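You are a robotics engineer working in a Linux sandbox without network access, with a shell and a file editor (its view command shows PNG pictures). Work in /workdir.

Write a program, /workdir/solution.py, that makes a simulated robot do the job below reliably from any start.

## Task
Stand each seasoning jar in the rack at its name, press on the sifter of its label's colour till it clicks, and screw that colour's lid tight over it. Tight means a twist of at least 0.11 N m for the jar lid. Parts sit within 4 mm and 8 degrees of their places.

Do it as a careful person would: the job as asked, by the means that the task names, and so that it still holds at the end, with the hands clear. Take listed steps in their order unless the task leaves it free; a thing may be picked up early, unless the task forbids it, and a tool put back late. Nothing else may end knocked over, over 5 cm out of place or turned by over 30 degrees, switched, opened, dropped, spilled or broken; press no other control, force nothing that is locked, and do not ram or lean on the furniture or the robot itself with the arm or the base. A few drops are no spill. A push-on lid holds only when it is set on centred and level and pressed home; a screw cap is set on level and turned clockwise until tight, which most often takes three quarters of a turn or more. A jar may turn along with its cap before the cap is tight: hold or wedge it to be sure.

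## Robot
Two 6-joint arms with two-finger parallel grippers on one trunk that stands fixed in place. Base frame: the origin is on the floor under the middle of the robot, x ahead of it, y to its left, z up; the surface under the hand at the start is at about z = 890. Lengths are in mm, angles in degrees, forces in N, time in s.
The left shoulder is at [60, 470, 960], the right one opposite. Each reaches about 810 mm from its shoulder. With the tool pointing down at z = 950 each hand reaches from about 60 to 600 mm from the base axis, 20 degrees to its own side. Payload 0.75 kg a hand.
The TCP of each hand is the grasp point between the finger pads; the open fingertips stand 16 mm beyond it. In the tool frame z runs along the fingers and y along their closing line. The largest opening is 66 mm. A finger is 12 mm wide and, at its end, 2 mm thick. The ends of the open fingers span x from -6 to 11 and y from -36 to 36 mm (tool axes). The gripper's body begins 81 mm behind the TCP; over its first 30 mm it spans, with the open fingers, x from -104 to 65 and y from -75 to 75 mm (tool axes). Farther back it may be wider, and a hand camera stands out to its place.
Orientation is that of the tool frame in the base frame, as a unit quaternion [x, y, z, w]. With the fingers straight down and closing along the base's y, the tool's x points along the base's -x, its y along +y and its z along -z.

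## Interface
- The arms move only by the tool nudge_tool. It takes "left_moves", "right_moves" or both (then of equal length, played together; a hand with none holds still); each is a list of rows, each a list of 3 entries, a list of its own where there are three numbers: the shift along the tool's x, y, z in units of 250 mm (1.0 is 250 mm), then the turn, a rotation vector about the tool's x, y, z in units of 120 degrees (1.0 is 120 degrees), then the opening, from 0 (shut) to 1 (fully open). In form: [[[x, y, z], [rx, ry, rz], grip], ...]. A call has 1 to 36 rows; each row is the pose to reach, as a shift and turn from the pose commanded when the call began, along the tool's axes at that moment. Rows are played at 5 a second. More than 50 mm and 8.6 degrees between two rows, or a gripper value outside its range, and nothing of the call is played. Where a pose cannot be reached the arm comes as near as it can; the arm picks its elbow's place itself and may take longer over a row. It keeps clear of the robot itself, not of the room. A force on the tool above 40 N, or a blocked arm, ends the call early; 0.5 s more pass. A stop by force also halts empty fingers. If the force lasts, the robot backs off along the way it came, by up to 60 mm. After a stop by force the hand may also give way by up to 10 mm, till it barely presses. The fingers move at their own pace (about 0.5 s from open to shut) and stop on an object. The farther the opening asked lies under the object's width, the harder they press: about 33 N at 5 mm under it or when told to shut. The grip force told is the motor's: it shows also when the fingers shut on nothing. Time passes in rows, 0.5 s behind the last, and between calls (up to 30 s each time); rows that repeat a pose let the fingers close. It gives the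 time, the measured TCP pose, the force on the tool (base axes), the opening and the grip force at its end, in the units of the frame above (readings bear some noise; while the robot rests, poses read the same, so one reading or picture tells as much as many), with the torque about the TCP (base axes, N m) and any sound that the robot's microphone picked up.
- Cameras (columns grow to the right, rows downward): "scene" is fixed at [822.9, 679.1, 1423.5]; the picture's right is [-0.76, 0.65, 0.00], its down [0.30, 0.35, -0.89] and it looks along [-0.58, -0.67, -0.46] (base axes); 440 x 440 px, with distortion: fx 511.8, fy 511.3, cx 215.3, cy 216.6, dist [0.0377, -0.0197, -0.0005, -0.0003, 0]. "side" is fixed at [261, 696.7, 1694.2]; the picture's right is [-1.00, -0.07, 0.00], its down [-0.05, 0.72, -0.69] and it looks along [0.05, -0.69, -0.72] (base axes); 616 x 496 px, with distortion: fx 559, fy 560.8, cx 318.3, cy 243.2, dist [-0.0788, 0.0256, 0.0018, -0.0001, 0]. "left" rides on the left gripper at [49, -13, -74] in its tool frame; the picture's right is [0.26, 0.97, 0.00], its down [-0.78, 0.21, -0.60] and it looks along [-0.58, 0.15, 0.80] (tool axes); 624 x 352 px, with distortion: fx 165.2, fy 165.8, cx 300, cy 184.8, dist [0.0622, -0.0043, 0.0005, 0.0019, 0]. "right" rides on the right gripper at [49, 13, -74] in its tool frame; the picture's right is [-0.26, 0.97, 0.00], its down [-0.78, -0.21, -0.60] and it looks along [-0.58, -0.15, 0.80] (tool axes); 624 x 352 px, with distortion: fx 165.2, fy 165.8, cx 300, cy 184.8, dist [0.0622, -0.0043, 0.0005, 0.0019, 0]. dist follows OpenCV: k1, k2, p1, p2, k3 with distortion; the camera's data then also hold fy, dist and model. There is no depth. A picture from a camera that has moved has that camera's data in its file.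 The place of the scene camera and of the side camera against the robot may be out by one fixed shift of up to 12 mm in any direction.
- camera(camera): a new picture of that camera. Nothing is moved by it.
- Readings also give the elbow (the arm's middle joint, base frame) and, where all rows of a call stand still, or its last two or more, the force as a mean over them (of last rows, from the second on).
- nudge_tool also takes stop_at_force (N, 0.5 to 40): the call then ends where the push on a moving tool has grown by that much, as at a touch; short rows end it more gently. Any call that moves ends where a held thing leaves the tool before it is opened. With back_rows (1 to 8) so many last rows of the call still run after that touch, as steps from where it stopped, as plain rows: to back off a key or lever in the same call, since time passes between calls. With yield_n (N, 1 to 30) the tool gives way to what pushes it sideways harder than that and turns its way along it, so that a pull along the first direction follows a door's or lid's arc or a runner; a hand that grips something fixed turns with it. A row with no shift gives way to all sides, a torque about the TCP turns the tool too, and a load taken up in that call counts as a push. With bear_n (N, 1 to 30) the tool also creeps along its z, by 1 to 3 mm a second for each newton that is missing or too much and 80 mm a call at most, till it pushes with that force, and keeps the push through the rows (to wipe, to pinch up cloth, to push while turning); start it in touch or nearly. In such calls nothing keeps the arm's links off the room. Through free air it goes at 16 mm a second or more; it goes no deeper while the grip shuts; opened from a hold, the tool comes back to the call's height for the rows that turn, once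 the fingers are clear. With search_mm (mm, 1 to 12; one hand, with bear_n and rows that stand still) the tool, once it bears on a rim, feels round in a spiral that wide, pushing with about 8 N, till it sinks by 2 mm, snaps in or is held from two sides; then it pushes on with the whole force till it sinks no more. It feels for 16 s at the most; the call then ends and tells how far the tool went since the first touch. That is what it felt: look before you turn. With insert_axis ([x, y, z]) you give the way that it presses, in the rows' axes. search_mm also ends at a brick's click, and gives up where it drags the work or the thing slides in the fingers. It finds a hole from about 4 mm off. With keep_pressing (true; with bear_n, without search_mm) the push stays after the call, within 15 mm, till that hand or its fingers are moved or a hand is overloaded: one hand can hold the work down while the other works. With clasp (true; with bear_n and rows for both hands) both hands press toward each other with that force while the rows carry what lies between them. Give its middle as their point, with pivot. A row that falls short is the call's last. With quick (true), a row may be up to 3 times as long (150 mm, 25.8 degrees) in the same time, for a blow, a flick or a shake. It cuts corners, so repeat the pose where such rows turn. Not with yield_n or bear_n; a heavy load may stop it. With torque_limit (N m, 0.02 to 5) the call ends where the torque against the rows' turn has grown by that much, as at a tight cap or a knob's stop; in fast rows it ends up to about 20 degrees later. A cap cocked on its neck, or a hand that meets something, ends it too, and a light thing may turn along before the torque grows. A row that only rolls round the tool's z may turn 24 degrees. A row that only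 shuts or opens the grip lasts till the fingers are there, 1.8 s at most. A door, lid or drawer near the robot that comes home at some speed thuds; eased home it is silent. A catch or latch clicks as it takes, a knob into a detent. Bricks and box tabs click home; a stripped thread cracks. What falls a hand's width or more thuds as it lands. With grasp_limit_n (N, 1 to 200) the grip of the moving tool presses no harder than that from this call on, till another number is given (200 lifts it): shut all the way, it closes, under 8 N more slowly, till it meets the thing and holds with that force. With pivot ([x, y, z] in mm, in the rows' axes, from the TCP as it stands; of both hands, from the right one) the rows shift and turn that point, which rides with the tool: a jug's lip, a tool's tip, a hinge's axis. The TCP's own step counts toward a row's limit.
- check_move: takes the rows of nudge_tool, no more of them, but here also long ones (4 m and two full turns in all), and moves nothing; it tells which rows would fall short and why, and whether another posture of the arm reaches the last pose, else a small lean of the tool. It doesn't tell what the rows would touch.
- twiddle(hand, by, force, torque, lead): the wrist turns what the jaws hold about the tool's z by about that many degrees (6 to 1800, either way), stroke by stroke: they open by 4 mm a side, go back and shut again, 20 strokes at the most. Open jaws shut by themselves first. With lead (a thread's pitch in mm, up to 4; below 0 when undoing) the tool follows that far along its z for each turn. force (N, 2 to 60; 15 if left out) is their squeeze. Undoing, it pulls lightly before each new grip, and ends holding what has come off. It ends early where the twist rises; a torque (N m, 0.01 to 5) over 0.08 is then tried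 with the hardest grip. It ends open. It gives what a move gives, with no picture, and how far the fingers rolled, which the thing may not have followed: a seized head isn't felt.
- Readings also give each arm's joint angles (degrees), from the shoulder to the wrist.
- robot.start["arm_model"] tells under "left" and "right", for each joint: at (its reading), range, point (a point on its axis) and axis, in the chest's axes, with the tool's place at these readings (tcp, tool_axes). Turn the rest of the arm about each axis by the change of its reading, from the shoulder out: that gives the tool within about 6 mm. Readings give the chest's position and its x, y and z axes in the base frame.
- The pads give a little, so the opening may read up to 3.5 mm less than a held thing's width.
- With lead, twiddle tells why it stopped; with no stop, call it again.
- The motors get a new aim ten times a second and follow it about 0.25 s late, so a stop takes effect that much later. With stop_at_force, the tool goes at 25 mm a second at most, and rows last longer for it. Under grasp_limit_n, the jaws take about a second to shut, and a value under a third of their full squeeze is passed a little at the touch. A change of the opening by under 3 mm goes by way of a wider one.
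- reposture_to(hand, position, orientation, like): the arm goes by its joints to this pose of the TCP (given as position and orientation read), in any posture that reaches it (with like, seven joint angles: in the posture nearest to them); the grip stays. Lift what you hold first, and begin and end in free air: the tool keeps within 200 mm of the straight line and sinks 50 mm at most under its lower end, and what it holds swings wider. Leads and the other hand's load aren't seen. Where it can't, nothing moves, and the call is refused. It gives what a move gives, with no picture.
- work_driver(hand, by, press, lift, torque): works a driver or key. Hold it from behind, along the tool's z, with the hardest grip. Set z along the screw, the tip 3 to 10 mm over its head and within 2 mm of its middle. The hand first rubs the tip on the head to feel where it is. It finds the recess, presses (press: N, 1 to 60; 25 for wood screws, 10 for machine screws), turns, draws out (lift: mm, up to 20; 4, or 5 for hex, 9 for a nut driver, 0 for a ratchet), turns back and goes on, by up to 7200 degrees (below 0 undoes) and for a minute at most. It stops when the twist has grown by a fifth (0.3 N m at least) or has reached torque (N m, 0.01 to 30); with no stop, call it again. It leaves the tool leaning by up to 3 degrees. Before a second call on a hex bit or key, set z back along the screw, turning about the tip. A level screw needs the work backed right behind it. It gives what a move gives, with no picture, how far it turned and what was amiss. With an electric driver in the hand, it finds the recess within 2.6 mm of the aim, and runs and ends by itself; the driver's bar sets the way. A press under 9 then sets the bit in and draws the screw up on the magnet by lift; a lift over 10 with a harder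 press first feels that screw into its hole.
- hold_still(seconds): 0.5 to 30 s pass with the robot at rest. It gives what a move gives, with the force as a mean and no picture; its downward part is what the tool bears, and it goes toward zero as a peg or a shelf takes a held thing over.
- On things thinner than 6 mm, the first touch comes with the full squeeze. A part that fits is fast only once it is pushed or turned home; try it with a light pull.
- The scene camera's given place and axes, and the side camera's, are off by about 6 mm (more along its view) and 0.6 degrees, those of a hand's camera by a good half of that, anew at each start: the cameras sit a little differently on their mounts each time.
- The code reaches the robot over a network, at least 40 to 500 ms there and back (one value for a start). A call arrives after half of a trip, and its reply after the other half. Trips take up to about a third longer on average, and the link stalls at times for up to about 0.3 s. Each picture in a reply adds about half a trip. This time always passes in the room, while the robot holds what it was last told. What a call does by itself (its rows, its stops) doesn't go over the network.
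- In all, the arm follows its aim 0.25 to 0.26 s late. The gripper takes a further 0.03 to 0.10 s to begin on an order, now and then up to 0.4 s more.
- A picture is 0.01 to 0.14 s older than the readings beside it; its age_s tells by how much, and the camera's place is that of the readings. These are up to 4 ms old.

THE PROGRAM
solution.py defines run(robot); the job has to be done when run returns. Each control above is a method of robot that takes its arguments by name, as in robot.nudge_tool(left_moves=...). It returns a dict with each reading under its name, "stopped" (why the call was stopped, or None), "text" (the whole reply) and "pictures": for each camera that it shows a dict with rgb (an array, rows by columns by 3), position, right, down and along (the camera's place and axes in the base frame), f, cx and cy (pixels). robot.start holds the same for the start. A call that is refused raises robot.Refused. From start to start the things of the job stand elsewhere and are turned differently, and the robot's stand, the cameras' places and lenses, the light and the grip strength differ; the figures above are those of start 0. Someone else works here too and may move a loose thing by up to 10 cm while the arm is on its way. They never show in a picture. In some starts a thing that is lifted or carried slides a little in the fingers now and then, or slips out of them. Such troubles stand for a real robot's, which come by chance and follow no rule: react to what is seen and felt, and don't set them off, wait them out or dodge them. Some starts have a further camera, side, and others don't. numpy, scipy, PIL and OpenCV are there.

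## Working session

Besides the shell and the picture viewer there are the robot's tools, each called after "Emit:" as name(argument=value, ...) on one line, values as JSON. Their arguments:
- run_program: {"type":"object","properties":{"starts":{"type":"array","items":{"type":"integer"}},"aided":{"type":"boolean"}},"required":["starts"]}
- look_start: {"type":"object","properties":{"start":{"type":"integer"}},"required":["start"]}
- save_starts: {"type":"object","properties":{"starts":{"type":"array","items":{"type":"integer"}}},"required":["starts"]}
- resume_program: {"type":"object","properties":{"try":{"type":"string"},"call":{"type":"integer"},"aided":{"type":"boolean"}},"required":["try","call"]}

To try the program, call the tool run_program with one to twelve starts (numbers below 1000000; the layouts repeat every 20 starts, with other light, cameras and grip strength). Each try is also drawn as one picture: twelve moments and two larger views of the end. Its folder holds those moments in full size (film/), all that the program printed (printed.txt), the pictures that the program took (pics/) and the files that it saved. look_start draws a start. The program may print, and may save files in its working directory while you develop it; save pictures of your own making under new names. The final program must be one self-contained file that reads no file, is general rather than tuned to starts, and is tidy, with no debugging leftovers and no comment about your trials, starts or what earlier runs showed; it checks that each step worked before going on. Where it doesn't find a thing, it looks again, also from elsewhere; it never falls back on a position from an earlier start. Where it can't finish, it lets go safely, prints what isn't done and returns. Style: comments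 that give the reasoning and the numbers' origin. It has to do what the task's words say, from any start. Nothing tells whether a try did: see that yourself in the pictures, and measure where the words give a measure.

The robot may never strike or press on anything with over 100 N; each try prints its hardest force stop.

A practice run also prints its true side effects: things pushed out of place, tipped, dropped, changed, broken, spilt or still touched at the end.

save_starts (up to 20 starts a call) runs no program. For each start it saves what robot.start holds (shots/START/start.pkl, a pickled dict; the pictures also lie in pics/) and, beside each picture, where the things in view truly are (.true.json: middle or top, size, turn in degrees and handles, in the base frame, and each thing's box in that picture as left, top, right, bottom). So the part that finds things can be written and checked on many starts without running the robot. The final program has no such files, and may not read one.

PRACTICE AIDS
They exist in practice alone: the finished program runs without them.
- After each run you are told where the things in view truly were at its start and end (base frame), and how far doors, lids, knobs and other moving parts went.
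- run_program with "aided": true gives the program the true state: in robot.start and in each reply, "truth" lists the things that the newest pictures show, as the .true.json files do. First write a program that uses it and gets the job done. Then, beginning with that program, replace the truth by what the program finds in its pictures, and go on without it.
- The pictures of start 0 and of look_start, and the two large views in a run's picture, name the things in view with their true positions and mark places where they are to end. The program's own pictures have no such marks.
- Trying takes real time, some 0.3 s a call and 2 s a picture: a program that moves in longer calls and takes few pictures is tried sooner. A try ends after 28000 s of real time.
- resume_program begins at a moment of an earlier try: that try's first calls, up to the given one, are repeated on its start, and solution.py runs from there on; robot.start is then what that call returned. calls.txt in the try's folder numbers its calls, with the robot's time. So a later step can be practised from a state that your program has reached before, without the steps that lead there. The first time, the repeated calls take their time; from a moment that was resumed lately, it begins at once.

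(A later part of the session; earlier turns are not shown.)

```bash
cd /workdir; cat src/a_geometry.py src/b_pictures.py src/c_things.py
```

```text
"""Rack four seasoning jars, press their sifters on and screw their lids tight.

The arms are soft and their readings are degrees off, so nothing is done by dead reckoning.
One Kalman filter holds the arms' errors and the places of all things, and every picture of a
hand camera corrects both by the edges that it shows.  Lengths are in mm; angles are in radians
where they are not marked as degrees.
"""
import itertools

import cv2
import numpy as np
from scipy.spatial import ConvexHull
from scipy.spatial.transform import Rotation

DEG = np.pi / 180
COUNTER = 890.0  # height of the counter, from the task


# ---------------------------------------------------------------------------------- geometry

def pose(turn=(0, 0, 0), at=(0, 0, 0)):
    """The 4 x 4 pose with a rotation vector and an origin."""
    T = np.eye(4)
    T[:3, :3] = cv2.Rodrigues(np.array(turn, float))[0]
    T[:3, 3] = at
    return T


def inv(T):
    out = np.eye(4)
    out[:3, :3] = T[:3, :3].T
    out[:3, 3] = -T[:3, 3] @ T[:3, :3]
    return out


def carry(T, points):
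    return points @ T[:3, :3].T + T[:3, 3]


def turn_of(T):
    return Rotation.from_matrix(T[:3, :3]).as_rotvec()


def yaw_of(T):
    return np.arctan2(T[1, 0], T[0, 0])


def tilt_of(T):
    return np.arccos(np.clip(T[2, 2], -1, 1))


def wrap(angle, period=2 * np.pi):
    return (angle + period / 2) % period - period / 2


def difference(a, b):
    """The shift and the turn from one pose to another, in their parent's axes."""
    return np.append(b[:3, 3] - a[:3, 3], turn_of(b @ inv(a)))


def adjoint(T):
    """Takes a small (shift, turn) in the frame T to the same motion in T's parent frame."""
    out = np.zeros((6, 6))
    out[:3, :3] = out[3:, 3:] = T[:3, :3]
    out[:3, 3:] = np.cross(T[:3, 3], T[:3, :3].T).T
    return out


def box(low, high):
    return np.array(list(itertools.product(*zip(low, high))), float)


def ring(radius, z, count=16):
    angles = np.arange(count) * 2 * np.pi / count
    return np.stack([radius * np.cos(angles), radius * np.sin(angles), np.full(count, z)], 1)


def solid(*points):
    """A convex body as the planes (outward normal, offset) that bound the points."""
    return np.unique(ConvexHull(np.vstack(points)).equations.round(6), axis=0)


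def hidden(planes, eye, points, margin):
    """Which points lie in or behind a convex body, grown by a margin, as seen from the eye."""
    start = planes[:, :3] @ eye + planes[:, 3] - margin
    rate = (points - eye) @ planes[:, :3].T
    cut = -start / np.where(np.abs(rate) < 1e-9, 1e-9, rate)
    enter = np.where(rate < 0, cut, -9).max(1)
    leave = np.where(rate >= 0, cut, 9).min(1)
    return (enter < leave) & (enter < 1) & (leave > 0)


# -------------------------------------------------------------------------------- kinematics

# The links, as robot.start["arm_model"] gives them: the elbow is 300 mm along the upper arm
# and 59.55 mm off it.
SHOULDER = {"left": np.array([60.0, 470.0, 960.0]), "right": np.array([60.0, -470.0, 960.0])}
CRANK = np.arctan2(59.55, 300)
UPPER, FORE, HAND = np.hypot(59.55, 300), 300.0, 199.7


def links(q):
    """The frames of the six joints and of the TCP, from the shoulder."""
    steps = [((0, 0, q[0]), 0), ((0, q[1] + CRANK, 0), 0), ((0, q[2] - CRANK, 0), UPPER),
             ((0, 0, q[3]), FORE), ((0, q[4], 0), 0), ((0, 0, q[5]), 0), ((0, 0, 0), HAND)]
    return list(itertools.accumulate((pose(turn, (0, 0, z)) for turn, z in steps), np.matmul))


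def screws(q):
    """Columns: how each joint moves the hand, as (shift at the shoulder, turn)."""
    frames = links(q)
    return np.stack([adjoint(T)[:, k] for T, k in zip(frames, (5, 4, 4, 5, 4, 5))], 1)


def joints_for(T):
    """The elbow-up joint angles that bring the TCP to T, given from the shoulder."""
    wrist = T[:3, 3] - HAND * T[:3, 2]
    swing = np.arctan2(wrist[1], wrist[0])
    bend = np.arccos(np.clip((wrist @ wrist - UPPER**2 - FORE**2) / (2 * UPPER * FORE), -1, 1))
    slope = (np.arctan2(np.hypot(*wrist[:2]), wrist[2])
             - np.arctan2(FORE * np.sin(bend), UPPER + FORE * np.cos(bend)))
    M = inv(pose((0, 0, swing)) @ pose((0, slope + bend, 0))) @ T
    return np.array([swing, slope - CRANK, bend + CRANK, np.arctan2(M[1, 2], M[0, 2]),
                     np.arccos(np.clip(M[2, 2], -1, 1)), np.arctan2(M[2, 1], -M[2, 0])])


def tool_pose(at, heading, lean):
    """Fingers down, closing on a level line, their tips leaning out along the heading."""
    return pose((0, 0, heading), at) @ pose((0, np.pi - lean, 0))


# ---------------------------------------------------------------------------------- pictures

# Hue and its tolerance (degrees).  Jar label, rack plate, sifter and lid of a set share it.
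HUES = {"red": (1, 18), "yellow": (46, 14), "green": (125, 40), "blue": (217, 35)}


def sample(image, pixels):
    """Bilinear values at an array of (column, row) positions."""
    grid = pixels.astype(np.float32).reshape(len(pixels), -1, 2)
    values = cv2.remap(image, grid, None, cv2.INTER_LINEAR, borderMode=cv2.BORDER_REPLICATE)
    return values.reshape(pixels.shape[:-1] + image.shape[2:])


class View:
    """A picture, its lens, and one map for each kind of edge: high inside, low outside."""

    def __init__(self, picture):
        self.pose = pose(at=picture["position"])
        axes = np.array([picture["right"], picture["down"], picture["along"]]).T
        self.pose[:3, :3] = Rotation.from_matrix(axes).as_matrix()
        self.focal = np.array([picture["f"], picture.get("fy", picture["f"])])
        self.centre = np.array([picture["cx"], picture["cy"]]) - 0.5  # pixel middles are whole
        self.lens = np.array(picture.get("dist", [0] * 5), float)
        # Most of every picture is pale counter, which gives the colour cast and the exposure.
        rgb = picture["rgb"].astype(np.float32) / 255
        some = rgb[::3, ::3].reshape(-1, 3)
        top = some.max(1)
        pale = (some.min(1) > 0.65 * top) & (top > 0.3) & (top < 0.95)
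        if pale.sum() > 100:
            white = np.median(some[pale] / top[pale, None], 0) * np.percentile(top[pale], 60)
            rgb /= white.astype(np.float32)
        self.rgb = rgb
        hue, saturation, value = cv2.split(cv2.cvtColor(rgb, cv2.COLOR_RGB2HSV))
        # The fingers have dark edges within them too, so their map is flat below a grey.
        self.maps = {"dark": -0.4 * np.log(rgb[..., 2] + 0.05),
                     "black": -np.clip(value, 0.35, 0.75)}
        for colour, (middle, width) in HUES.items():
            chroma = saturation * value * np.exp(-(wrap(hue - middle, 360) / width) ** 4)
            self.maps[colour] = chroma / (value + 0.08)
            # A label can have the hue of the spice behind it, but is always the more vivid.
            self.maps[colour + " label"] = 0.45 * np.log(chroma + 0.05)

    def project(self, points):
        local = carry(inv(self.pose), points)
        flat = local[..., :2] / np.maximum(local[..., 2:], 1e-3)
        flat *= np.minimum(1, 2.6 / (np.linalg.norm(flat, axis=-1, keepdims=True) + 1e-9))
        x, y = flat[..., :1], flat[..., 1:]
        r2 = x * x + y * y
        k1, k2, p1, p2, k3 = self.lens
        skew = np.concatenate([2 * p1 * x * y + p2 * (r2 + 2 * x * x),
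                               2 * p2 * x * y + p1 * (r2 + 2 * y * y)], -1)
        return (flat * (1 + r2 * (k1 + r2 * (k2 + r2 * k3))) + skew) * self.focal + self.centre

    def shows(self, pixels, border=3):
        size = np.array(self.rgb.shape[1::-1])
        return ((pixels > border) & (pixels < size - 1 - border)).all(-1)

    def spot(self, pixel, z):
        """Where the ray through a pixel meets a level plane; None where it runs upward."""
        matrix = np.array([[self.focal[0], 0, self.centre[0]], [0, self.focal[1], self.centre[1]],
                           [0, 0, 1]])
        flat = cv2.undistortPoints(np.array([[pixel]], float), matrix, self.lens).ravel()
        ray, eye = self.pose[:3, :3] @ np.append(flat, 1), self.pose[:3, 3]
        return eye + ray * (z - eye[2]) / ray[2] if ray[2] < -0.15 else None

    def blobs(self, colour):
        """The middles of a colour's patches.

        The vivid ones come first, which parts a label from the spice behind it.  A paler level
        follows, since blur mixes a plate with its white lettering; closing joins it up too.
        """
        found = []
        for vivid, saturated in ((-0.7, 0.3), (-0.9, 0.18)):
            mask = (self.maps[colour + " label"] > vivid) & (self.maps[colour] > saturated)
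            mask = cv2.morphologyEx(mask.astype(np.uint8), cv2.MORPH_CLOSE, np.ones((3, 3)))
            _, _, stats, middles = cv2.connectedComponentsWithStats(mask)
            found += [middle for middle in middles[1:][stats[1:, cv2.CC_STAT_AREA] >= 12]
                      if all(np.linalg.norm(middle - other) > 3 for other in found)]
        return found

    def spots(self, colour, z):
        """Where the colour's patches would lie, if they were at this height."""
        return [at for at in (self.spot(pixel, z) for pixel in self.blobs(colour)) if at is not None]

    def edge_offsets(self, name, pixels, normals, reach=2.0):
        """How far outward of each pixel the edge lies, and whether it is a clean one."""
        steps = np.arange(-reach, reach + 0.1, 0.5)
        line = pixels[:, None] + steps[:, None] * normals[:, None]
        drop = (sample(self.maps[name], line - normals[:, None])
                - sample(self.maps[name], line + normals[:, None]))
        offset = steps[np.argmax(drop * np.exp(-0.5 * (steps / reach) ** 2), 1)]
        # Blur mixes the two sides' colours in proportion, so summing the inner colour's share
        # across the edge places it to a fraction of a pixel, whatever the map's curve is.
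        across = np.arange(-2.5, 2.6, 0.5)
        for _ in range(2):
            mix = sample(self.rgb, pixels[:, None]
                         + (offset[:, None] + across)[..., None] * normals[:, None])
            outer = mix[:, -2:].mean(1)
            step = mix[:, :2].mean(1) - outer
            size = (step * step).sum(1) + 1e-6
            share = ((mix[:, 1:-1] - outer[:, None]) * step[:, None]).sum(2) / size[:, None]
            change = np.trapezoid(share, dx=0.5, axis=1) - 2
            offset = offset + np.clip(change, -1, 1)
        return offset, (drop.max(1) > 0.1) & (np.abs(change) < 0.3) & (size > 0.06**2)


# An outline is an array of samples, each with three rows: a point on the edge, the piece of
# edge that it stands for, and the direction out of the face.

def carry_edges(T, edges):
    return edges @ T[:3, :3].T + np.outer((1, 0, 0), T[:3, 3])


def straight(a, b, outward, step):
    a, b = np.array(a, float), np.array(b, float)
    length = np.linalg.norm(b - a)
    count = max(2, int((length - 3) / step))  # corners are blurred, so 1.5 mm stay out
    points = a + np.linspace(1.5, length - 1.5, count)[:, None] * (b - a) / length
    return np.stack(np.broadcast_arrays(points, (b - a) / count, np.array(outward, float)), 1)


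def rectangle(middle, u, v, step):
    middle, u, v = (np.array(x, float) for x in (middle, u, v))
    return np.vstack([straight(middle + a - b, middle + a + b, a / np.linalg.norm(a), step)
                      for a, b in ((u, v), (-u, v), (v, u), (-v, u))])


def circle(radius, z, step):
    out = ring(1, 0, max(16, int(2 * np.pi * radius / step)))
    piece = np.cross((0, 0, 1), out) * 2 * np.pi * radius / len(out)
    return np.stack([out * radius + (0, 0, z), piece, out], 1)


def drum(radius, low, high, eye, step):
    """The silhouette of an upright cylinder: each rim where only one of its faces is seen."""
    parts = []
    for z, face_seen in ((high, eye[2] > high), (low, eye[2] < low)):
        rim = circle(radius, z, step)
        side_seen = ((eye - rim[:, 0]) * rim[:, 2]).sum(1) > 0
        rim = rim[side_seen != face_seen]
        if not face_seen:
            rim[:, 2] = (0, 0, 1 if z == high else -1)
        parts.append(rim)
    away = np.hypot(*eye[:2])
    if away > 1.05 * radius:
        for side in (-1, 1):
            angle = np.arctan2(eye[1], eye[0]) + side * np.arccos(radius / away)
            out = np.array([np.cos(angle), np.sin(angle), 0])
            parts.append(straight(out * radius + (0, 0, low), out * radius + (0, 0, high), out, step))
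    return np.vstack(parts)


# ------------------------------------------------------------------------------------ things

class Frame:
    """A rigid body whose pose against its parent takes six places in the filter's state."""

    def __init__(self, parent=None, local=None):
        self.parent, self.local, self.slot = parent, np.eye(4) if local is None else local, None

    def world(self):
        return self.parent.world() @ self.local if self.parent else self.local

    def root(self):
        return self.parent.root() if self.parent else self

    def motion(self):
        return adjoint(self.world())

    def correct(self, step):
        self.local = self.local @ pose(step[3:], step[:3])

    def jacobian(self, size):
        """How the state's errors move this body in the world."""
        J = self.parent.jacobian(size) if self.parent else np.zeros((6, size))
        if self.slot:
            J[:, self.slot] += self.motion()
        return J


class Joints(Frame):
    """The chain from shoulder to TCP; its six states are the errors of the joints' readings."""

    def __init__(self, parent):
        super().__init__(parent)
        self.read, self.error = np.zeros(6), np.zeros(6)

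    def motion(self):
        return adjoint(self.parent.world()) @ screws(self.read + self.error)

    def correct(self, step):
        self.error = self.error + step
        self.local = links(self.read + self.error)[-1]


# The things' measures were taken from calibrated pictures.  A thing's frame lies in the middle
# of its underside, with z up.

class Thing(Frame):
    in_sight = 400.0  # farther from a hand's camera, its edges run together
    play = np.array([1, 1, 0, 0, 0, 0])  # the shifts and turns that the counter leaves it
    core = np.array([(0, 0, 5.0)])  # a point deep inside it
    luck = 0.0  # how much better than others it fits a picture by chance

    def __init__(self, colour, local, parent=None):
        super().__init__(parent, local)
        self.colour = colour
        self.seen = self.shown = 0.0  # in the last picture: how well it fitted, its share in view
        self.origin = None  # the place on the counter from which it was last lifted
        self.belief = 0.0  # the sum of what pictures showed of it here, beyond chance

    def __str__(self):
        return f"{self.colour} {type(self).__name__.lower()}"


class Cap(Thing):
    def outlines(self, eye, step):
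        return {self.colour: drum(self.rim, *self.band, eye, step)}


class Sifter(Cap):
    radius, height = 18.0, 11.0
    pinch, opening = 9.0, 52.0  # the height at which the fingers take it, and how wide they come
    rim, band = 17.77, (0.15, 10.4)  # the silhouette, which ends at the bevels
    fast = False  # whether it has clicked home
    foot = ring(radius, 0)
    solids = [solid(ring(radius, 0), ring(radius, height))]


class Lid(Cap):
    radius, height, pinch, opening = 23.0, 27.0, 20.0, 59.0
    rim, band = 22.67, (0.35, 26.3)
    wound = 0.0  # how far it has been turned on its jar
    foot = ring(radius, 0)
    solids = [solid(ring(radius, 0), ring(radius, height))]


class Jar(Thing):
    half, shoulder, radius, height = 22.0, 58.0, 17.5, 78.0  # a square body under a round neck
    pinch, opening, in_sight = 70.0, 56.0, 360.0
    play = np.array([1, 1, 0, 0, 0, 1])
    label_out, label_half, label_band = 22.15, 17.85, (25.1, 51.15)
    foot = np.clip(ring(2 * half, 0), -half, half)
    solids = [solid(box((-half, -half, 0), (half, half, shoulder))),
              solid(ring(radius, shoulder), ring(radius, height))]

    def outlines(self, eye, step):
        """The glass hardly shows, but each side bears a label.  Those seen edge-on stay out."""
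        low, high = self.label_band
        labels = [np.zeros((0, 3, 3))]
        for out in ring(1, 0, 4):
            middle = out * self.label_out + (0, 0, (low + high) / 2)
            if (eye - middle) @ out > 0.25 * np.linalg.norm(eye - middle):
                labels.append(rectangle(middle, np.cross((0, 0, self.label_half), out),
                                        (0, 0, (high - low) / 2), step))
        return {self.colour + " label": np.vstack(labels)}


class Fallen(Jar):
    """A jar that lies or leans, its neck taken to point along x; the labels fit either way."""

    height, radius, pinch, opening = 44.0, 20.0, 22.0, 62.0  # its neck or its body is gripped
    play, core, luck = np.full(6, 2), np.array([(0, 0, Jar.half)]), 0.1
    jar = pose((0, np.pi / 2, 0), (-np.mean(Jar.label_band), 0, Jar.half))  # the jar's own frame
    foot = np.clip(ring(46, 0), (-40, -Jar.half, 0), (40, Jar.half, 0))
    solids = [solid(foot, foot + (0, 0, height))]

    def __str__(self):
        return f"fallen {self.colour} jar"

    def alike(self):
        """The eight poses that show the same labels."""
        middle = pose(at=self.core[0])
        return [self.world() @ middle @ pose((0, 0, end * np.pi)) @ pose((side * np.pi / 2, 0, 0))
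                @ inv(middle) for end in range(2) for side in range(4)]

    def outlines(self, eye, step):
        parts = super().outlines(carry(inv(self.jar), eye), step)
        return {name: carry_edges(self.jar, edges) for name, edges in parts.items()}


class Rack(Thing):
    height, pitch, floor, in_sight = 28.0, 72.0, 10.0, 450.0
    pocket_y, pocket_half = 8.25, 23.4
    plate_y, plate_z, plate_half = -28.9, 28.5, (30.9, 8.9)
    foot = box((-146, -42, 0), (146, 42, 0))
    solids = [solid(foot, foot + (0, 0, height))]

    def __init__(self, order, local):
        super().__init__("seasoning", local)
        self.places = {colour: (k - 1.5) * self.pitch for k, colour in enumerate(order)}

    def seat(self, colour):
        """Where the jar of a colour stands, in the rack's frame."""
        return pose(at=(self.places[colour], self.pocket_y, self.floor))

    def outlines(self, eye, step):
        half, (long, short) = self.pocket_half, self.plate_half
        parts = {colour: rectangle((x, self.plate_y, self.plate_z), (long, 0, 0), (0, short, 0), step)
                 for colour, x in self.places.items()}
        parts["dark"] = np.vstack([rectangle((x, self.pocket_y, self.height), (half, 0, 0),
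                                             (0, half, 0), step) for x in self.places.values()])
        return parts


class Fingers(Thing):
    """The hand's own fingers.  They hide things, and their edges tell where its camera sits."""

    # One finger in the tool frame, y counted from half the opening.  It is a wedge that toes in
    # toward its tip, on a rounded root.
    edges = [((-0.7, -0.1, 11.5), (-19.1, 5.0, -40), (-1, 0, 0)),
             ((10.3, 2.4, 11.5), (18.5, 19.1, -28), (1, 0.5, 0)),
             ((-0.5, -0.2, 13.4), (9.0, 0.0, 14.6), (0, 0, 1))]
    wedge = np.array([(0, 0, 13.4), (9.3, 0, 14.6), (9.7, 1.3, 14.6), (0, 1.3, 13.4),
                      (-25, 6.5, -57), (27, 6.5, -57), (24.5, 31, -57), (-22, 31, -57)])
    root = np.array([(x, y, z) for y in (6, 36) for x, z in
                     ((22, -44), (29, -47), (33, -53), (32, -61), (24, -81), (-22, -81), (-22, -57))])

    # Behind the fingers: the rail, the hand's camera, the housing opposite it, and the wrist.
    body = [((-24, -77, -115), (24, 77, -81)), ((44, -26, -97), (66, 26, -72)),
            ((-115, -25, -150), (-20, 25, -105)), ((-35, -35, -200), (35, 35, -110))]

    def __init__(self, tool):
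        super().__init__("black", np.eye(4), tool)

    def points(self, gap):
        """Points on the whole hand, close enough for no part to fit between them."""
        finger = np.vstack([*np.linspace(self.wedge[:4], self.wedge[4:], 8), self.root])
        blocks = [list(itertools.product(*(np.linspace(a, b, 2 + (b - a) // 25) for a, b in zip(*block))))
                  for block in self.body]
        return np.vstack([(finger + (0, gap / 2, 0)) * (1, side, 1) for side in (-1, 1)] + blocks)

    def open_to(self, gap):
        self.gap = gap
        self.solids = [solid((part + (0, gap / 2, 0)) * (1, side, 1))
                       for part in (self.wedge, self.root) for side in (-1, 1)]

    def outlines(self, eye, step):
        one = np.vstack([straight(a, b, out, 2.5) for a, b, out in self.edges])
        one[:, 0, 1] += self.gap / 2
        both = np.vstack([one, one * (1, -1, 1)])
        # The root of the finger nearer to the camera covers the far end of its outer edge.
        covered = (both[:, 0, 1] * eye[1] > 0) & (both[:, 0, 0] > 0) & (both[:, 0, 2] < -15)
        return {"black": both[~covered]}


class Sight:
    """The edges of one thing that a view should show, if the thing is where it is thought."""

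    def __init__(self, view, thing, others):
        self.view, self.thing = view, thing
        T, eye = thing.world(), view.pose[:3, 3]
        step = np.clip(2 * np.linalg.norm(eye - T[:3, 3]) / view.focal[0], 1.5, 4)  # about 2 px
        outlines = thing.outlines(carry(inv(T), eye), step)
        names = np.concatenate([[name] * len(part) for name, part in outlines.items()])
        edges = carry_edges(T, np.vstack(list(outlines.values())))
        keep = view.shows(view.project(edges[:, 0])) & ((edges[:, 0] - eye) @ view.pose[:3, 2] > 5)
        for other in others:
            if other is not thing and keep.any():
                back = inv(other.world())
                for planes in other.solids:
                    keep[keep] = ~hidden(planes, carry(back, eye), carry(back, edges[keep, 0]), 1.2)
        self.share = keep.mean() if keep.sum() >= 6 else 0.0
        self.names, self.points = names[keep], edges[keep, 0]
        if not self.share:
            return
        pixels = view.project(self.points)
        lens = (view.project(self.points[:, None] + 0.05 * np.eye(3)) - pixels[:, None]) / 0.05
        along, outward = np.einsum("nki,nij->knj", edges[keep, 1:], lens)
        length = np.linalg.norm(along, axis=1) + 1e-9
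        self.normals = along[:, ::-1] * (1, -1) / length[:, None]
        self.normals *= np.sign((self.normals * outward).sum(1))[:, None]
        self.weights = np.minimum(1, length / 3)  # blur ties samples within 3 px together
        # Pixels by which each edge moves outward for a small motion of the thing.
        push = np.einsum("nij,nj->ni", lens, self.normals)
        self.rows = np.hstack([push, np.cross(self.points, push)])

    def moved(self, motions, which=slice(None)):
        points = self.points[which]
        return self.view.project(points + motions[..., None, :3]
                                 + np.cross(motions[..., None, 3:], points))

    def contrast(self, motions, width):
        """For each trial motion, the share of the outline that parts inside from outside."""
        total = np.zeros(len(motions))
        some = np.arange(0, len(self.points), len(self.points) // 90 + 1)
        for name in set(self.names[some]):
            which = some[self.names[some] == name]
            pixels, step = self.moved(motions, which), width * self.normals[which]
            image = self.view.maps[name]
            drop = sample(image, pixels - step) - sample(image, pixels + step)
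            total += (np.clip(drop / 0.25, -0.3, 1) * self.view.shows(pixels)) @ self.weights[which]
        return total / self.weights[some].sum()

    def fit(self, motion):
        """The same for one motion.  Short outlines fit by chance, so six samples are added as
        missing."""
        return self.contrast(motion[None], 1.5)[0] / (1 + 6 / self.weights.sum()) - self.thing.luck

    def lock_on(self, doubt):
        """The motion, within a covariance, that lays the outline best onto the picture.

        A random search that narrows round its best try until edges can be read directly.
        """
        values, axes = np.linalg.eigh(doubt)
        root = axes * np.sqrt(np.maximum(values, 0))
        spread = np.sqrt(((self.rows @ root) ** 2).sum(1).mean())  # in pixels
        random, best, scale = np.random.default_rng(0), np.zeros(6), 1.3
        while spread * scale > 0.7:
            count = int(np.clip(40 * (spread * scale) ** 2, 120, 1500))
            tries = best + scale * np.vstack([np.zeros(6), random.normal(size=(count, 6))])
            score = self.contrast(tries @ root.T, np.clip(0.4 * spread * scale, 1.2, 3))
            best = tries[np.argmax(score - 0.004 * (tries**2).sum(1))]
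            scale *= 0.45
        return root @ best

    def offsets(self, motion):
        """Each edge's offset from where it was expected, read near the moved outline."""
        pixels = self.moved(motion)
        offset, clean = np.zeros(len(pixels)), np.zeros(len(pixels), bool)
        for name in set(self.names):
            which = self.names == name
            offset[which], clean[which] = self.view.edge_offsets(name, pixels[which],
                                                                 self.normals[which])
        offset += 0.2 * np.isin(self.names, ("dark", "black"))  # bright ground eats into dark shapes
        return offset + self.rows @ motion, clean & self.view.shows(pixels)
```

```bash
cd /workdir; cat src/d_scene.py src/e_arm.py
```

```text
# ------------------------------------------------------------------------------------ filter

def spreads(shift, turn):
    """Six standard deviations from shifts in mm and turns in degrees, one or three of each."""
    return np.concatenate([np.broadcast_to(shift, 3), np.broadcast_to(turn, 3) * DEG])


class Scene:
    """An iterated Kalman filter over the poses of all frames."""

    def __init__(self):
        self.frames, self.things, self.cov = [], [], np.zeros((0, 0))

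    def add(self, frame, doubt):
        frame.slot = slice(len(self.cov), len(self.cov) + 6)
        self.frames.append(frame)
        self.cov = np.pad(self.cov, (0, 6))
        self.loosen(frame, doubt)
        return frame

    def loosen(self, frame, doubt, hub=0.0):
        """The frame may have moved by this much along its axes, and about a point on its z."""
        root = adjoint(pose(at=(0, 0, hub))) * doubt
        self.cov[frame.slot, frame.slot] += root @ root.T

    def put(self, frame, parent, local, doubt):
        """Forget where the frame was and start anew from this pose."""
        frame.parent, frame.local = parent, local
        self.cov[frame.slot] = self.cov[:, frame.slot] = 0
        self.loosen(frame, doubt)

    def between(self, thing, camera):
        return thing.jacobian(len(self.cov)) - camera.jacobian(len(self.cov))

    def weigh(self, rows, misses, weights, so_far, scales):
        """The state's correction and covariance; outliers lose weight as the scale narrows."""
        step = np.zeros(len(self.cov))
        for scale in scales:
            robust = weights / (1 + ((misses - rows @ step) / scale) ** 2) ** 2
            system = np.eye(len(step)) + self.cov @ (rows.T @ (rows * robust[:, None]))
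            step = np.linalg.solve(system, self.cov @ (rows.T @ (robust * misses)) - so_far)
        for frame in self.frames:
            frame.correct(step[frame.slot])
        cov = np.linalg.solve(system, self.cov)
        return step, (cov + cov.T) / 2

    def sighted(self, thing, camera, there, doubt):
        """Correct the state by a pose of the thing that was fitted to one view."""
        miss = inv(thing.world()) @ there
        rows = adjoint(inv(thing.world())) @ self.between(thing, camera)
        self.cov = self.weigh(rows, np.append(miss[:3, 3], turn_of(miss)), doubt**-2.0, 0, [np.inf])[1]

    def update(self, view, camera, things, screens):
        """Correct the state by the edges of these things; the screens may hide them."""
        so_far, cov = np.zeros(len(self.cov)), self.cov
        for thing in things:
            thing.seen = thing.shown = 0.0
        for _ in range(4):
            view.pose = camera.world()
            rows, misses, weights, read = [], [], [], []
            for thing in things:
                sight = Sight(view, thing, screens)
                thing.shown = sight.share
                if not sight.share:
                    continue
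                J = self.between(thing, camera)
                motion = sight.lock_on(J @ cov @ J.T)
                offset, clean = sight.offsets(motion)
                read.append((sight, J))
                # A few chance edges must not drag a thing that isn't there.
                if clean @ sight.weights > 0.35 * sight.weights.sum():
                    # Edges scatter by 0.3 px and the shapes hold to 0.15 mm.  Errors of light
                    # and shape are common to a thing, so it counts for 25 samples at most.
                    noise = 0.3**2 + 0.15**2 * (sight.rows[:, :3] ** 2).sum(1)
                    weight = sight.weights * clean
                    rows.append(sight.rows @ J)
                    misses.append(offset)
                    weights.append(weight / max(1.5, weight.sum() / 25) / noise)
            step = np.zeros(len(self.cov))
            if rows:
                step, cov = self.weigh(np.vstack(rows), np.concatenate(misses),
                                       np.concatenate(weights), so_far, (20, 6, 2, 1, 0.7, 0.7))
                so_far += step
            for sight, J in read:
                sight.thing.seen = sight.fit(J @ step)
            if all(np.abs(sight.rows @ J @ step).max() < 0.5 for sight, J in read):
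                break
        self.cov = cov
        view.pose = camera.world()


def standing(at, yaw=0.0):
    return pose((0, 0, yaw), (at[0], at[1], COUNTER))


def levelled(T):
    return standing(T[:3, 3], yaw_of(T))


def match(view, thing, screens, doubt, least=0.4):
    """Move a thing within its doubt to fit one view; gives the fit, if that share is in view."""
    sight = Sight(view, thing, screens)
    if sight.share < least:
        return 0.0
    root = thing.motion() * doubt
    thing.correct(np.linalg.solve(thing.motion(), sight.lock_on(root @ root.T)))
    trial = Scene()
    trial.update(view, Frame(None, view.pose), [trial.add(thing, 0.4 * doubt)], screens)
    return thing.seen if thing.shown > least else 0.0


def patches(view, kind, colour):
    """Where things of a kind would be on the counter, at a colour's patches within sight."""
    return [at for at in view.spots(colour, COUNTER + kind.height / 2)
            if np.linalg.norm(at - view.pose[:3, 3]) < kind.in_sight]


def candidates(view, kind, colour, screens):
    """Things of a kind that may stand at a colour's patches, with their scores."""
    for at in patches(view, kind, colour):
        starts, doubt = [(at, 0.0)], spreads((4, 4, 0), 0)
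        if kind is Jar:  # the patch may be the whole jar or only one of its labels
            away = at[:2] - view.pose[:2, 3]
            starts = [(at[:2] + away / np.linalg.norm(away) * back, yaw * DEG)
                      for back in (0, 18) for yaw in (0, 30, 60)]
            doubt = spreads((7, 7, 0), (0, 0, 10))
        for start in starts:
            thing = kind(colour, standing(*start))
            yield match(view, thing, screens, doubt), thing


def fallen_candidates(view, colour, screens):
    """The same for a jar in any attitude: each is slid over the patch, and the best are fitted."""
    slides = np.pad(list(itertools.product(range(-24, 25, 4), repeat=2)), ((0, 0), (0, 4)))
    corners = box((-38, -Jar.half, -Jar.half), (20, Jar.half, Jar.half))  # round the labels' middle
    for at in patches(view, Jar, colour):
        if room(at[None], [thing for thing in screens if thing.colour == colour], 40) < 25:
            continue
        tries = []
        for yaw, pitch, roll in itertools.product(range(0, 360, 30), (0, 33, 66), (-30, 0, 30)):
            T = pose(Rotation.from_euler("ZYX", (yaw, -pitch, roll), degrees=True).as_rotvec())
            T = pose(at=(*at[:2], COUNTER - carry(T, corners)[:, 2].min())) @ T
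            jar = Fallen(colour, T @ pose(at=-Fallen.core[0]))
            sight = Sight(view, jar, screens)
            if sight.share > 0.4:
                scores = sight.contrast(slides, 3) / (1 + 6 / sight.weights.sum())
                jar.local[:3, 3] += slides[scores.argmax(), :3]
                tries.append((scores.max(), jar))
        for _, jar in sorted(tries, key=lambda fit: -fit[0])[:8]:
            yield match(view, jar, screens, spreads(5, 10)), jar


def rack_candidates(view, screens):
    """Racks that fit a row of one patch of each colour, in any order and either way round."""
    spots = [[at[:2] for at in view.spots(colour, COUNTER + Rack.plate_z)] for colour in HUES]
    places = (np.arange(4) - 1.5) * Rack.pitch
    for four in itertools.product(*spots):
        four = np.array(four)
        middle = four.mean(0)
        if np.abs(four - middle).max() > 3 * Rack.pitch:
            continue
        line = np.linalg.svd(four - middle)[2][0]
        for axis in (line, -line):
            order = np.argsort(four @ axis)
            stretch = (four[order] - middle) @ axis @ places / (places @ places)
            miss = four[order] - middle - stretch * places[:, None] * axis
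            # An uncalibrated camera can stretch the row by a quarter, but leaves it straight.
            if 0.75 < stretch < 1.3 and np.abs(miss).max() < 12:
                eye = view.pose[:3, 3]
                at = eye + (np.append(middle, COUNTER + Rack.plate_z) - eye) / stretch
                rack = Rack([list(HUES)[k] for k in order],
                            pose((0, 0, np.arctan2(axis[1], axis[0])), at)
                            @ pose(at=(0, -Rack.plate_y, -Rack.plate_z)))
                yield match(view, rack, screens, spreads(4, (5, 3, 1.5))), rack


def moved_racks(view, rack, parts, screens):
    """A known rack, shifted to bring a plate to a patch.  The parts in it may hide the rest."""
    for colour, x in rack.places.items():
        for at in view.spots(colour, COUNTER + Rack.plate_z):
            for turn in (0, 18, -18):
                twin = Rack(rack.places, pose((0, 0, yaw_of(rack.world()) + turn * DEG), at)
                            @ pose(at=(-x, -Rack.plate_y, -Rack.plate_z)))
                held = [type(part)(part.colour, inv(rack.world()) @ part.world(), twin)
                        for part in parts]
                yield match(view, twin, screens + held, spreads((8, 8, 0), (0, 0, 6))), twin


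def room(points, things, enough=20.0):
    """How far each set of points keeps from the things, up to enough; less near corners."""
    least = np.full(points.shape[:-1], enough)
    for thing in things:
        local = carry(inv(thing.world()), points)
        near = ((local[..., 2] < thing.height + enough)
                & (np.abs(local[..., :2]) < thing.foot.max(0)[:2] + enough).all(-1))
        for planes in thing.solids:
            least[near] = np.minimum(least[near], (local[near] @ planes[:, :3].T + planes[:, 3]).max(-1))
    return least.min(-1)
# -------------------------------------------------------------------------------------- arms

OPEN = 66.0  # the largest opening
REACH = 596.0  # shoulder to wrist; the elbow is straight at 606
# The joints' springs (N mm per radian), and how exactly each comes to rest on a small step.
STIFFNESS = np.array([43, 265, 227, 10.4, 37.1, 10.4]) * 1000
SCATTER = np.array([0.12, 0.25, 0.25, 0.15, 0.2, 0.15]) * DEG


def give(q):
    """How far each joint sags below its aim, and the half width of its friction's dead band.

    Both were measured by comparing aims and readings.  Shoulder and elbow bear the part of the
    arm's weight that the motors don't make up for, and their friction grows with it.
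    """
    frames = links(q)
    down = np.cross(frames[1][:3, 1], (0, 0, 1))  # a lever along this turns the joints downward
    elbow = down @ (1.48 * frames[2][:3, 2] + 1.5 * frames[6][:3, 2] - 1.62 * frames[6][:3, 0])
    shoulder = elbow + 3.57 * down @ frames[1][:3, 2]
    sag = -np.array([0, shoulder, elbow, 0, 0, 0]) * 1000 / STIFFNESS
    band = [0.22, 0.14 + 0.096 * abs(shoulder), 0.14 + 0.118 * abs(elbow), 0.16, 0.16, 0.28]
    return sag, np.array(band) * DEG


def read_pose(reply, side):
    T = pose(at=reply[side + "_position"])
    T[:3, :3] = Rotation.from_quat(reply[side + "_orientation"]).as_matrix()
    return T


def read_joints(reply, side):
    """The six joint angles.  They come rounded to 0.1 degrees; the TCP's reading refines them."""
    q = np.delete(reply[side + "_joint angles"], 2) * DEG  # the third of the seven is a dummy
    if side == "left":
        q *= (-1, 1, 1, -1, 1, -1)  # that arm counts its rolls the other way round
    told, now = pose(at=-SHOULDER[side]) @ read_pose(reply, side), links(q)[-1]
    scale = 1 / spreads(0.1, 0.05)
    J = scale[:, None] * adjoint(pose(at=-now[:3, 3])) @ screws(q)
    miss = scale * difference(now, told)
    return q + np.linalg.solve(J.T @ J + np.eye(6) / (0.03 * DEG) ** 2, J.T @ miss)


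def blend(a, b, share):
    """The pose that share of the way from a to b."""
    T = pose(turn_of(b @ inv(a)) * share) @ a
    T[:3, 3] = a[:3, 3] + (b[:3, 3] - a[:3, 3]) * share
    return T


def raised(T, by):
    return pose(at=(0, 0, by)) @ T


def apart(a, b):
    """How far two poses lie apart; a turn counts as in the rows' limit, 8.6 degrees as 50 mm."""
    return max(np.linalg.norm(b[:3, 3] - a[:3, 3]), np.linalg.norm(turn_of(b @ inv(a))) * 333)


class Trouble(Exception):
    """A step went otherwise than planned."""


class Arm:
    """One arm, moved by where its hand truly is.  Sag and friction are allowed for by joint."""

    def __init__(self, robot, side, scene):
        self.robot, self.side, self.scene = robot, side, scene
        # The errors to expect: 2 to 6 degrees at the hand and some 4 mm in the camera's mount,
        # by the task; the hand's own frame takes the encoders' rounding, anew after each move.
        self.base = scene.add(Frame(None, pose(at=SHOULDER[side])), spreads(4, (0.4, 0.4, 0)))
        self.joints = scene.add(Joints(self.base), np.full(6, 3 * DEG))
        self.tool = scene.add(Frame(self.joints), np.zeros(6))
        mount = inv(read_pose(robot.start, side)) @ View(robot.start["pictures"][side]).pose
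        self.camera = scene.add(Frame(self.tool, mount), spreads(4, 0.35))
        self.fingers = Fingers(self.tool)
        self.opening, self.load, self.heard, self.calibrated = OPEN, None, "", False
        self.take(robot.start)
        self.aim = self.joints.read + give(self.joints.read)[0]

    def take(self, reply):
        """Take over the readings of a reply."""
        before = self.tool.world()
        self.joints.read = read_joints(reply, self.side)
        self.joints.correct(np.zeros(6))
        self.fingers.open_to(reply[self.side + "_finger_gap"])
        self.scene.put(self.tool, self.joints, np.eye(4), spreads(0.25, 0.06))
        # The errors change a little with posture, the more the farther the arm has gone.
        gone = np.linalg.norm((self.tool.world() - before)[:3] * (150, 150, 150, 1))
        self.scene.loosen(self.joints, np.full(6, 0.003 * np.sqrt(gone) * DEG))
        self.reply = reply
        self.heard += str(reply.get("heard") or "")

    def picture(self):
        """A new view from the hand's camera, placed by the filter."""
        view = View(self.robot.camera(camera=self.side)["pictures"][self.side])
        view.pose = self.camera.world()
        return view

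    def stretch(self, T):
        """The distance from shoulder to wrist with the TCP at T."""
        return np.linalg.norm(T[:3, 3] - HAND * T[:3, 2] - self.base.local[:3, 3])

    def bearing(self, at):
        return np.arctan2(*(at[:2] - SHOULDER[self.side][:2])[::-1])

    def within_reach(self, T):
        """T, drawn level toward the shoulder as far as the arm's length demands."""
        wrist = T[:3, 3] - HAND * T[:3, 2] - self.base.local[:3, 3]
        spare = np.sqrt((REACH + 3) ** 2 - wrist[2] ** 2) / np.hypot(*wrist[:2]) - 1
        return pose(at=np.append(wrist[:2] * min(spare, 0), 0)) @ T

    def readings_for(self, T):
        local = inv(self.base.local) @ self.within_reach(T) @ inv(self.tool.local)
        return joints_for(local) - self.joints.error

    def path(self, a, b, shares):
        """Poses along the straight line from a to b.

        A wide turn follows the joints: the short way round may lead past the wrist's stop.
        """
        poses = [blend(a, b, share) for share in shares]
        ends = np.array([self.readings_for(T) for T in (a, b)]) + self.joints.error
        if np.ptp(ends, axis=0).max() > 100 * DEG:
            for T, share in zip(poses, shares):
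                T[:3, :3] = (self.base.local @ links((1 - share, share) @ ends)[-1])[:3, :3]
        return poses

    def wind_up(self):
        """How far each joint's aim pulls on it now."""
        return self.aim - self.joints.read - give(self.joints.read)[0]

    def play(self, aims, opening=None, free=True, **options):
        """Send the joints' aims as rows.  Free: the hand touches nothing at the end."""
        self.opening = self.opening if opening is None else opening
        steps = [q for a, b in zip([self.aim] + aims, aims)
                 for q in np.linspace(a, b, 2 + int(apart(links(a)[-1], links(b)[-1]) / 45))[1:]]
        for first in range(0, len(steps), 36):
            some, start = steps[first:first + 36], inv(links(self.aim)[-1])
            rows = [[(T[:3, 3] / 250).tolist(), (turn_of(T) / DEG / 120).tolist(), self.opening / OPEN]
                    for T in (start @ links(q)[-1] for q in some)]
            self.take(self.robot.nudge_tool(**{self.side + "_moves": rows}, **options))
            self.aim = some[-1]
            if self.reply["stopped"]:
                break
        if free or self.reply["stopped"]:
            # A free joint rests within its dead band, so any more is an error of the reckoning.
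            # A stop leaves the joints about as slack.
            pull, band = self.wind_up(), give(self.joints.read)[1]
            self.aim = self.aim - pull + np.clip(pull, -band, band)
        if self.load and not self.holds(self.load):
            raise Trouble(f"the {self.load} left the fingers")
        if self.reply["stopped"] and "torque_limit" not in options:
            raise Trouble(f"the {self.side} arm was stopped: {self.reply['stopped']}")

    def holds(self, part):
        """The opening may read 3.5 mm under a held thing's width, by the task."""
        return abs(self.fingers.gap - 2 * part.radius) < 5.5

    def clicked(self):
        """Whether the last sifter taken is fast: it snaps on, and pops when it comes off."""
        return self.heard.rfind("snap") > self.heard.rfind("pop")

    def aims_along(self, poses, push=0.0):
        """Aims that lead through the poses, pressing down with a force (N) at the TCP."""
        q, pull, aims = self.joints.read, self.wind_up(), []
        for T, force in zip(poses, np.broadcast_to(push, len(poses))):
            q, before = self.readings_for(T), q
            sag, band = give(q)
            pull = np.clip(pull + 4 * (q - before), -band, band)
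            aims.append(q + sag + pull + self.pressing(T, force))
        return aims

    def pressing(self, T, force):
        """What the joints' aims must lead by, to press straight down at T."""
        wrench = np.array([0, 0, -force, *np.cross(T[:3, 3], (0, 0, -force))])
        return self.joints.motion().T @ wrench / STIFFNESS

    def go(self, *way, pace=32.0, opening=None, free=True):
        """Go straight from pose to pose, easing in and out, by at most pace mm a row."""
        poses = []
        for a, b in zip((self.tool.world(),) + way, way):
            count = int(1.5 * apart(a, b) / pace + 0.9)
            shares = np.linspace(0, 1, count + 1)[1:]
            poses += self.path(a, b, shares**2 * (3 - 2 * shares))
        self.play(self.aims_along(poses + [way[-1]]), opening, free)

    def grip(self, opening, free=True, **options):
        """Move the fingers alone."""
        self.play([self.aim] * 2, opening, free, **options)

    def step(self, change):
        """Aims that turn some joints by small angles and leave the others as they are.

        The light joints jump once they break loose, so their aims lead by less than the band.
        """
        q = self.joints.read + change
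        sag, band = give(q)
        lead = np.sign(change) * band * (1, 1, 0.5, 0.5, 0.3, 0.7)
        aim = q + sag + np.where(change != 0, lead, self.wind_up())
        count = 1 + int(np.abs(aim - self.aim).max() / (0.7 * DEG))
        return list(np.linspace(self.aim, aim, count + 1)[1:]) + [aim]

    def settle(self, body, goal, tolerance):
        """Bring the hand, or what it holds, to a pose within tolerances along the goal's axes.

        Each joint that moves stops a little off, so each try moves only the set of joints that
        is likely to leave the least error.  Returns that error, in tolerances.
        """
        for attempt in range(7):
            now = body.world()
            scale = np.kron(np.eye(2), goal[:3, :3].T) / tolerance[:, None]
            miss = scale @ difference(now, goal)
            J = scale @ adjoint(pose(at=-now[:3, 3])) @ self.joints.motion()
            if np.abs(miss).max() < 1 or attempt == 6:
                return np.abs(miss).max()
            options = []
            for used in itertools.product((0, 1), repeat=6):
                # The damping keeps the steps short where the arm is nearly straight.
                K = J * used
                change = np.linalg.solve(K.T @ K + np.eye(6) / (4 * DEG) ** 2, K.T @ miss) * used
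                if any(used):
                    options.append((np.sum((miss - J @ change) ** 2) + np.sum((K * SCATTER) ** 2), change))
            self.play(self.step(min(options, key=lambda option: option[0])[1]))

    def shoulder_arc(self, T, rise):
        """T turned about the shoulder's level axis until it is higher by rise (mm).

        The counter is about as high as the shoulder, so this one joint moves the hand nearly
        straight up and down, while friction holds all that the other five have lined up.
        """
        out = T[:3, 3] - self.base.local[:3, 3]
        axis = np.cross(out, (0, 0, 1)) / np.hypot(*out[:2])
        hub = self.base.local[:3, 3]
        return pose(axis * rise / np.hypot(*out[:2]), hub) @ pose(at=-hub) @ T

    def dip(self, by, onward=False):
        """Lower the hand by the shoulder alone.

        A first dip has to take up the friction, and so ends some 2 mm off.  An onward one finds
        the joint wound up and is exact; where it meets something, it presses by under 1 N a mm.
        """
        lever = np.hypot(*(self.tool.world()[:2, 3] - self.base.local[:2, 3]))
        change = np.array([0, by / lever, 0, 0, 0, 0])
        if onward:
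            shares = np.append(np.linspace(0, 1, 2 + int(by / 5))[1:], 1)
            self.play([self.aim + share * change for share in shares], free=False)
        else:
            self.play(self.step(change))
```

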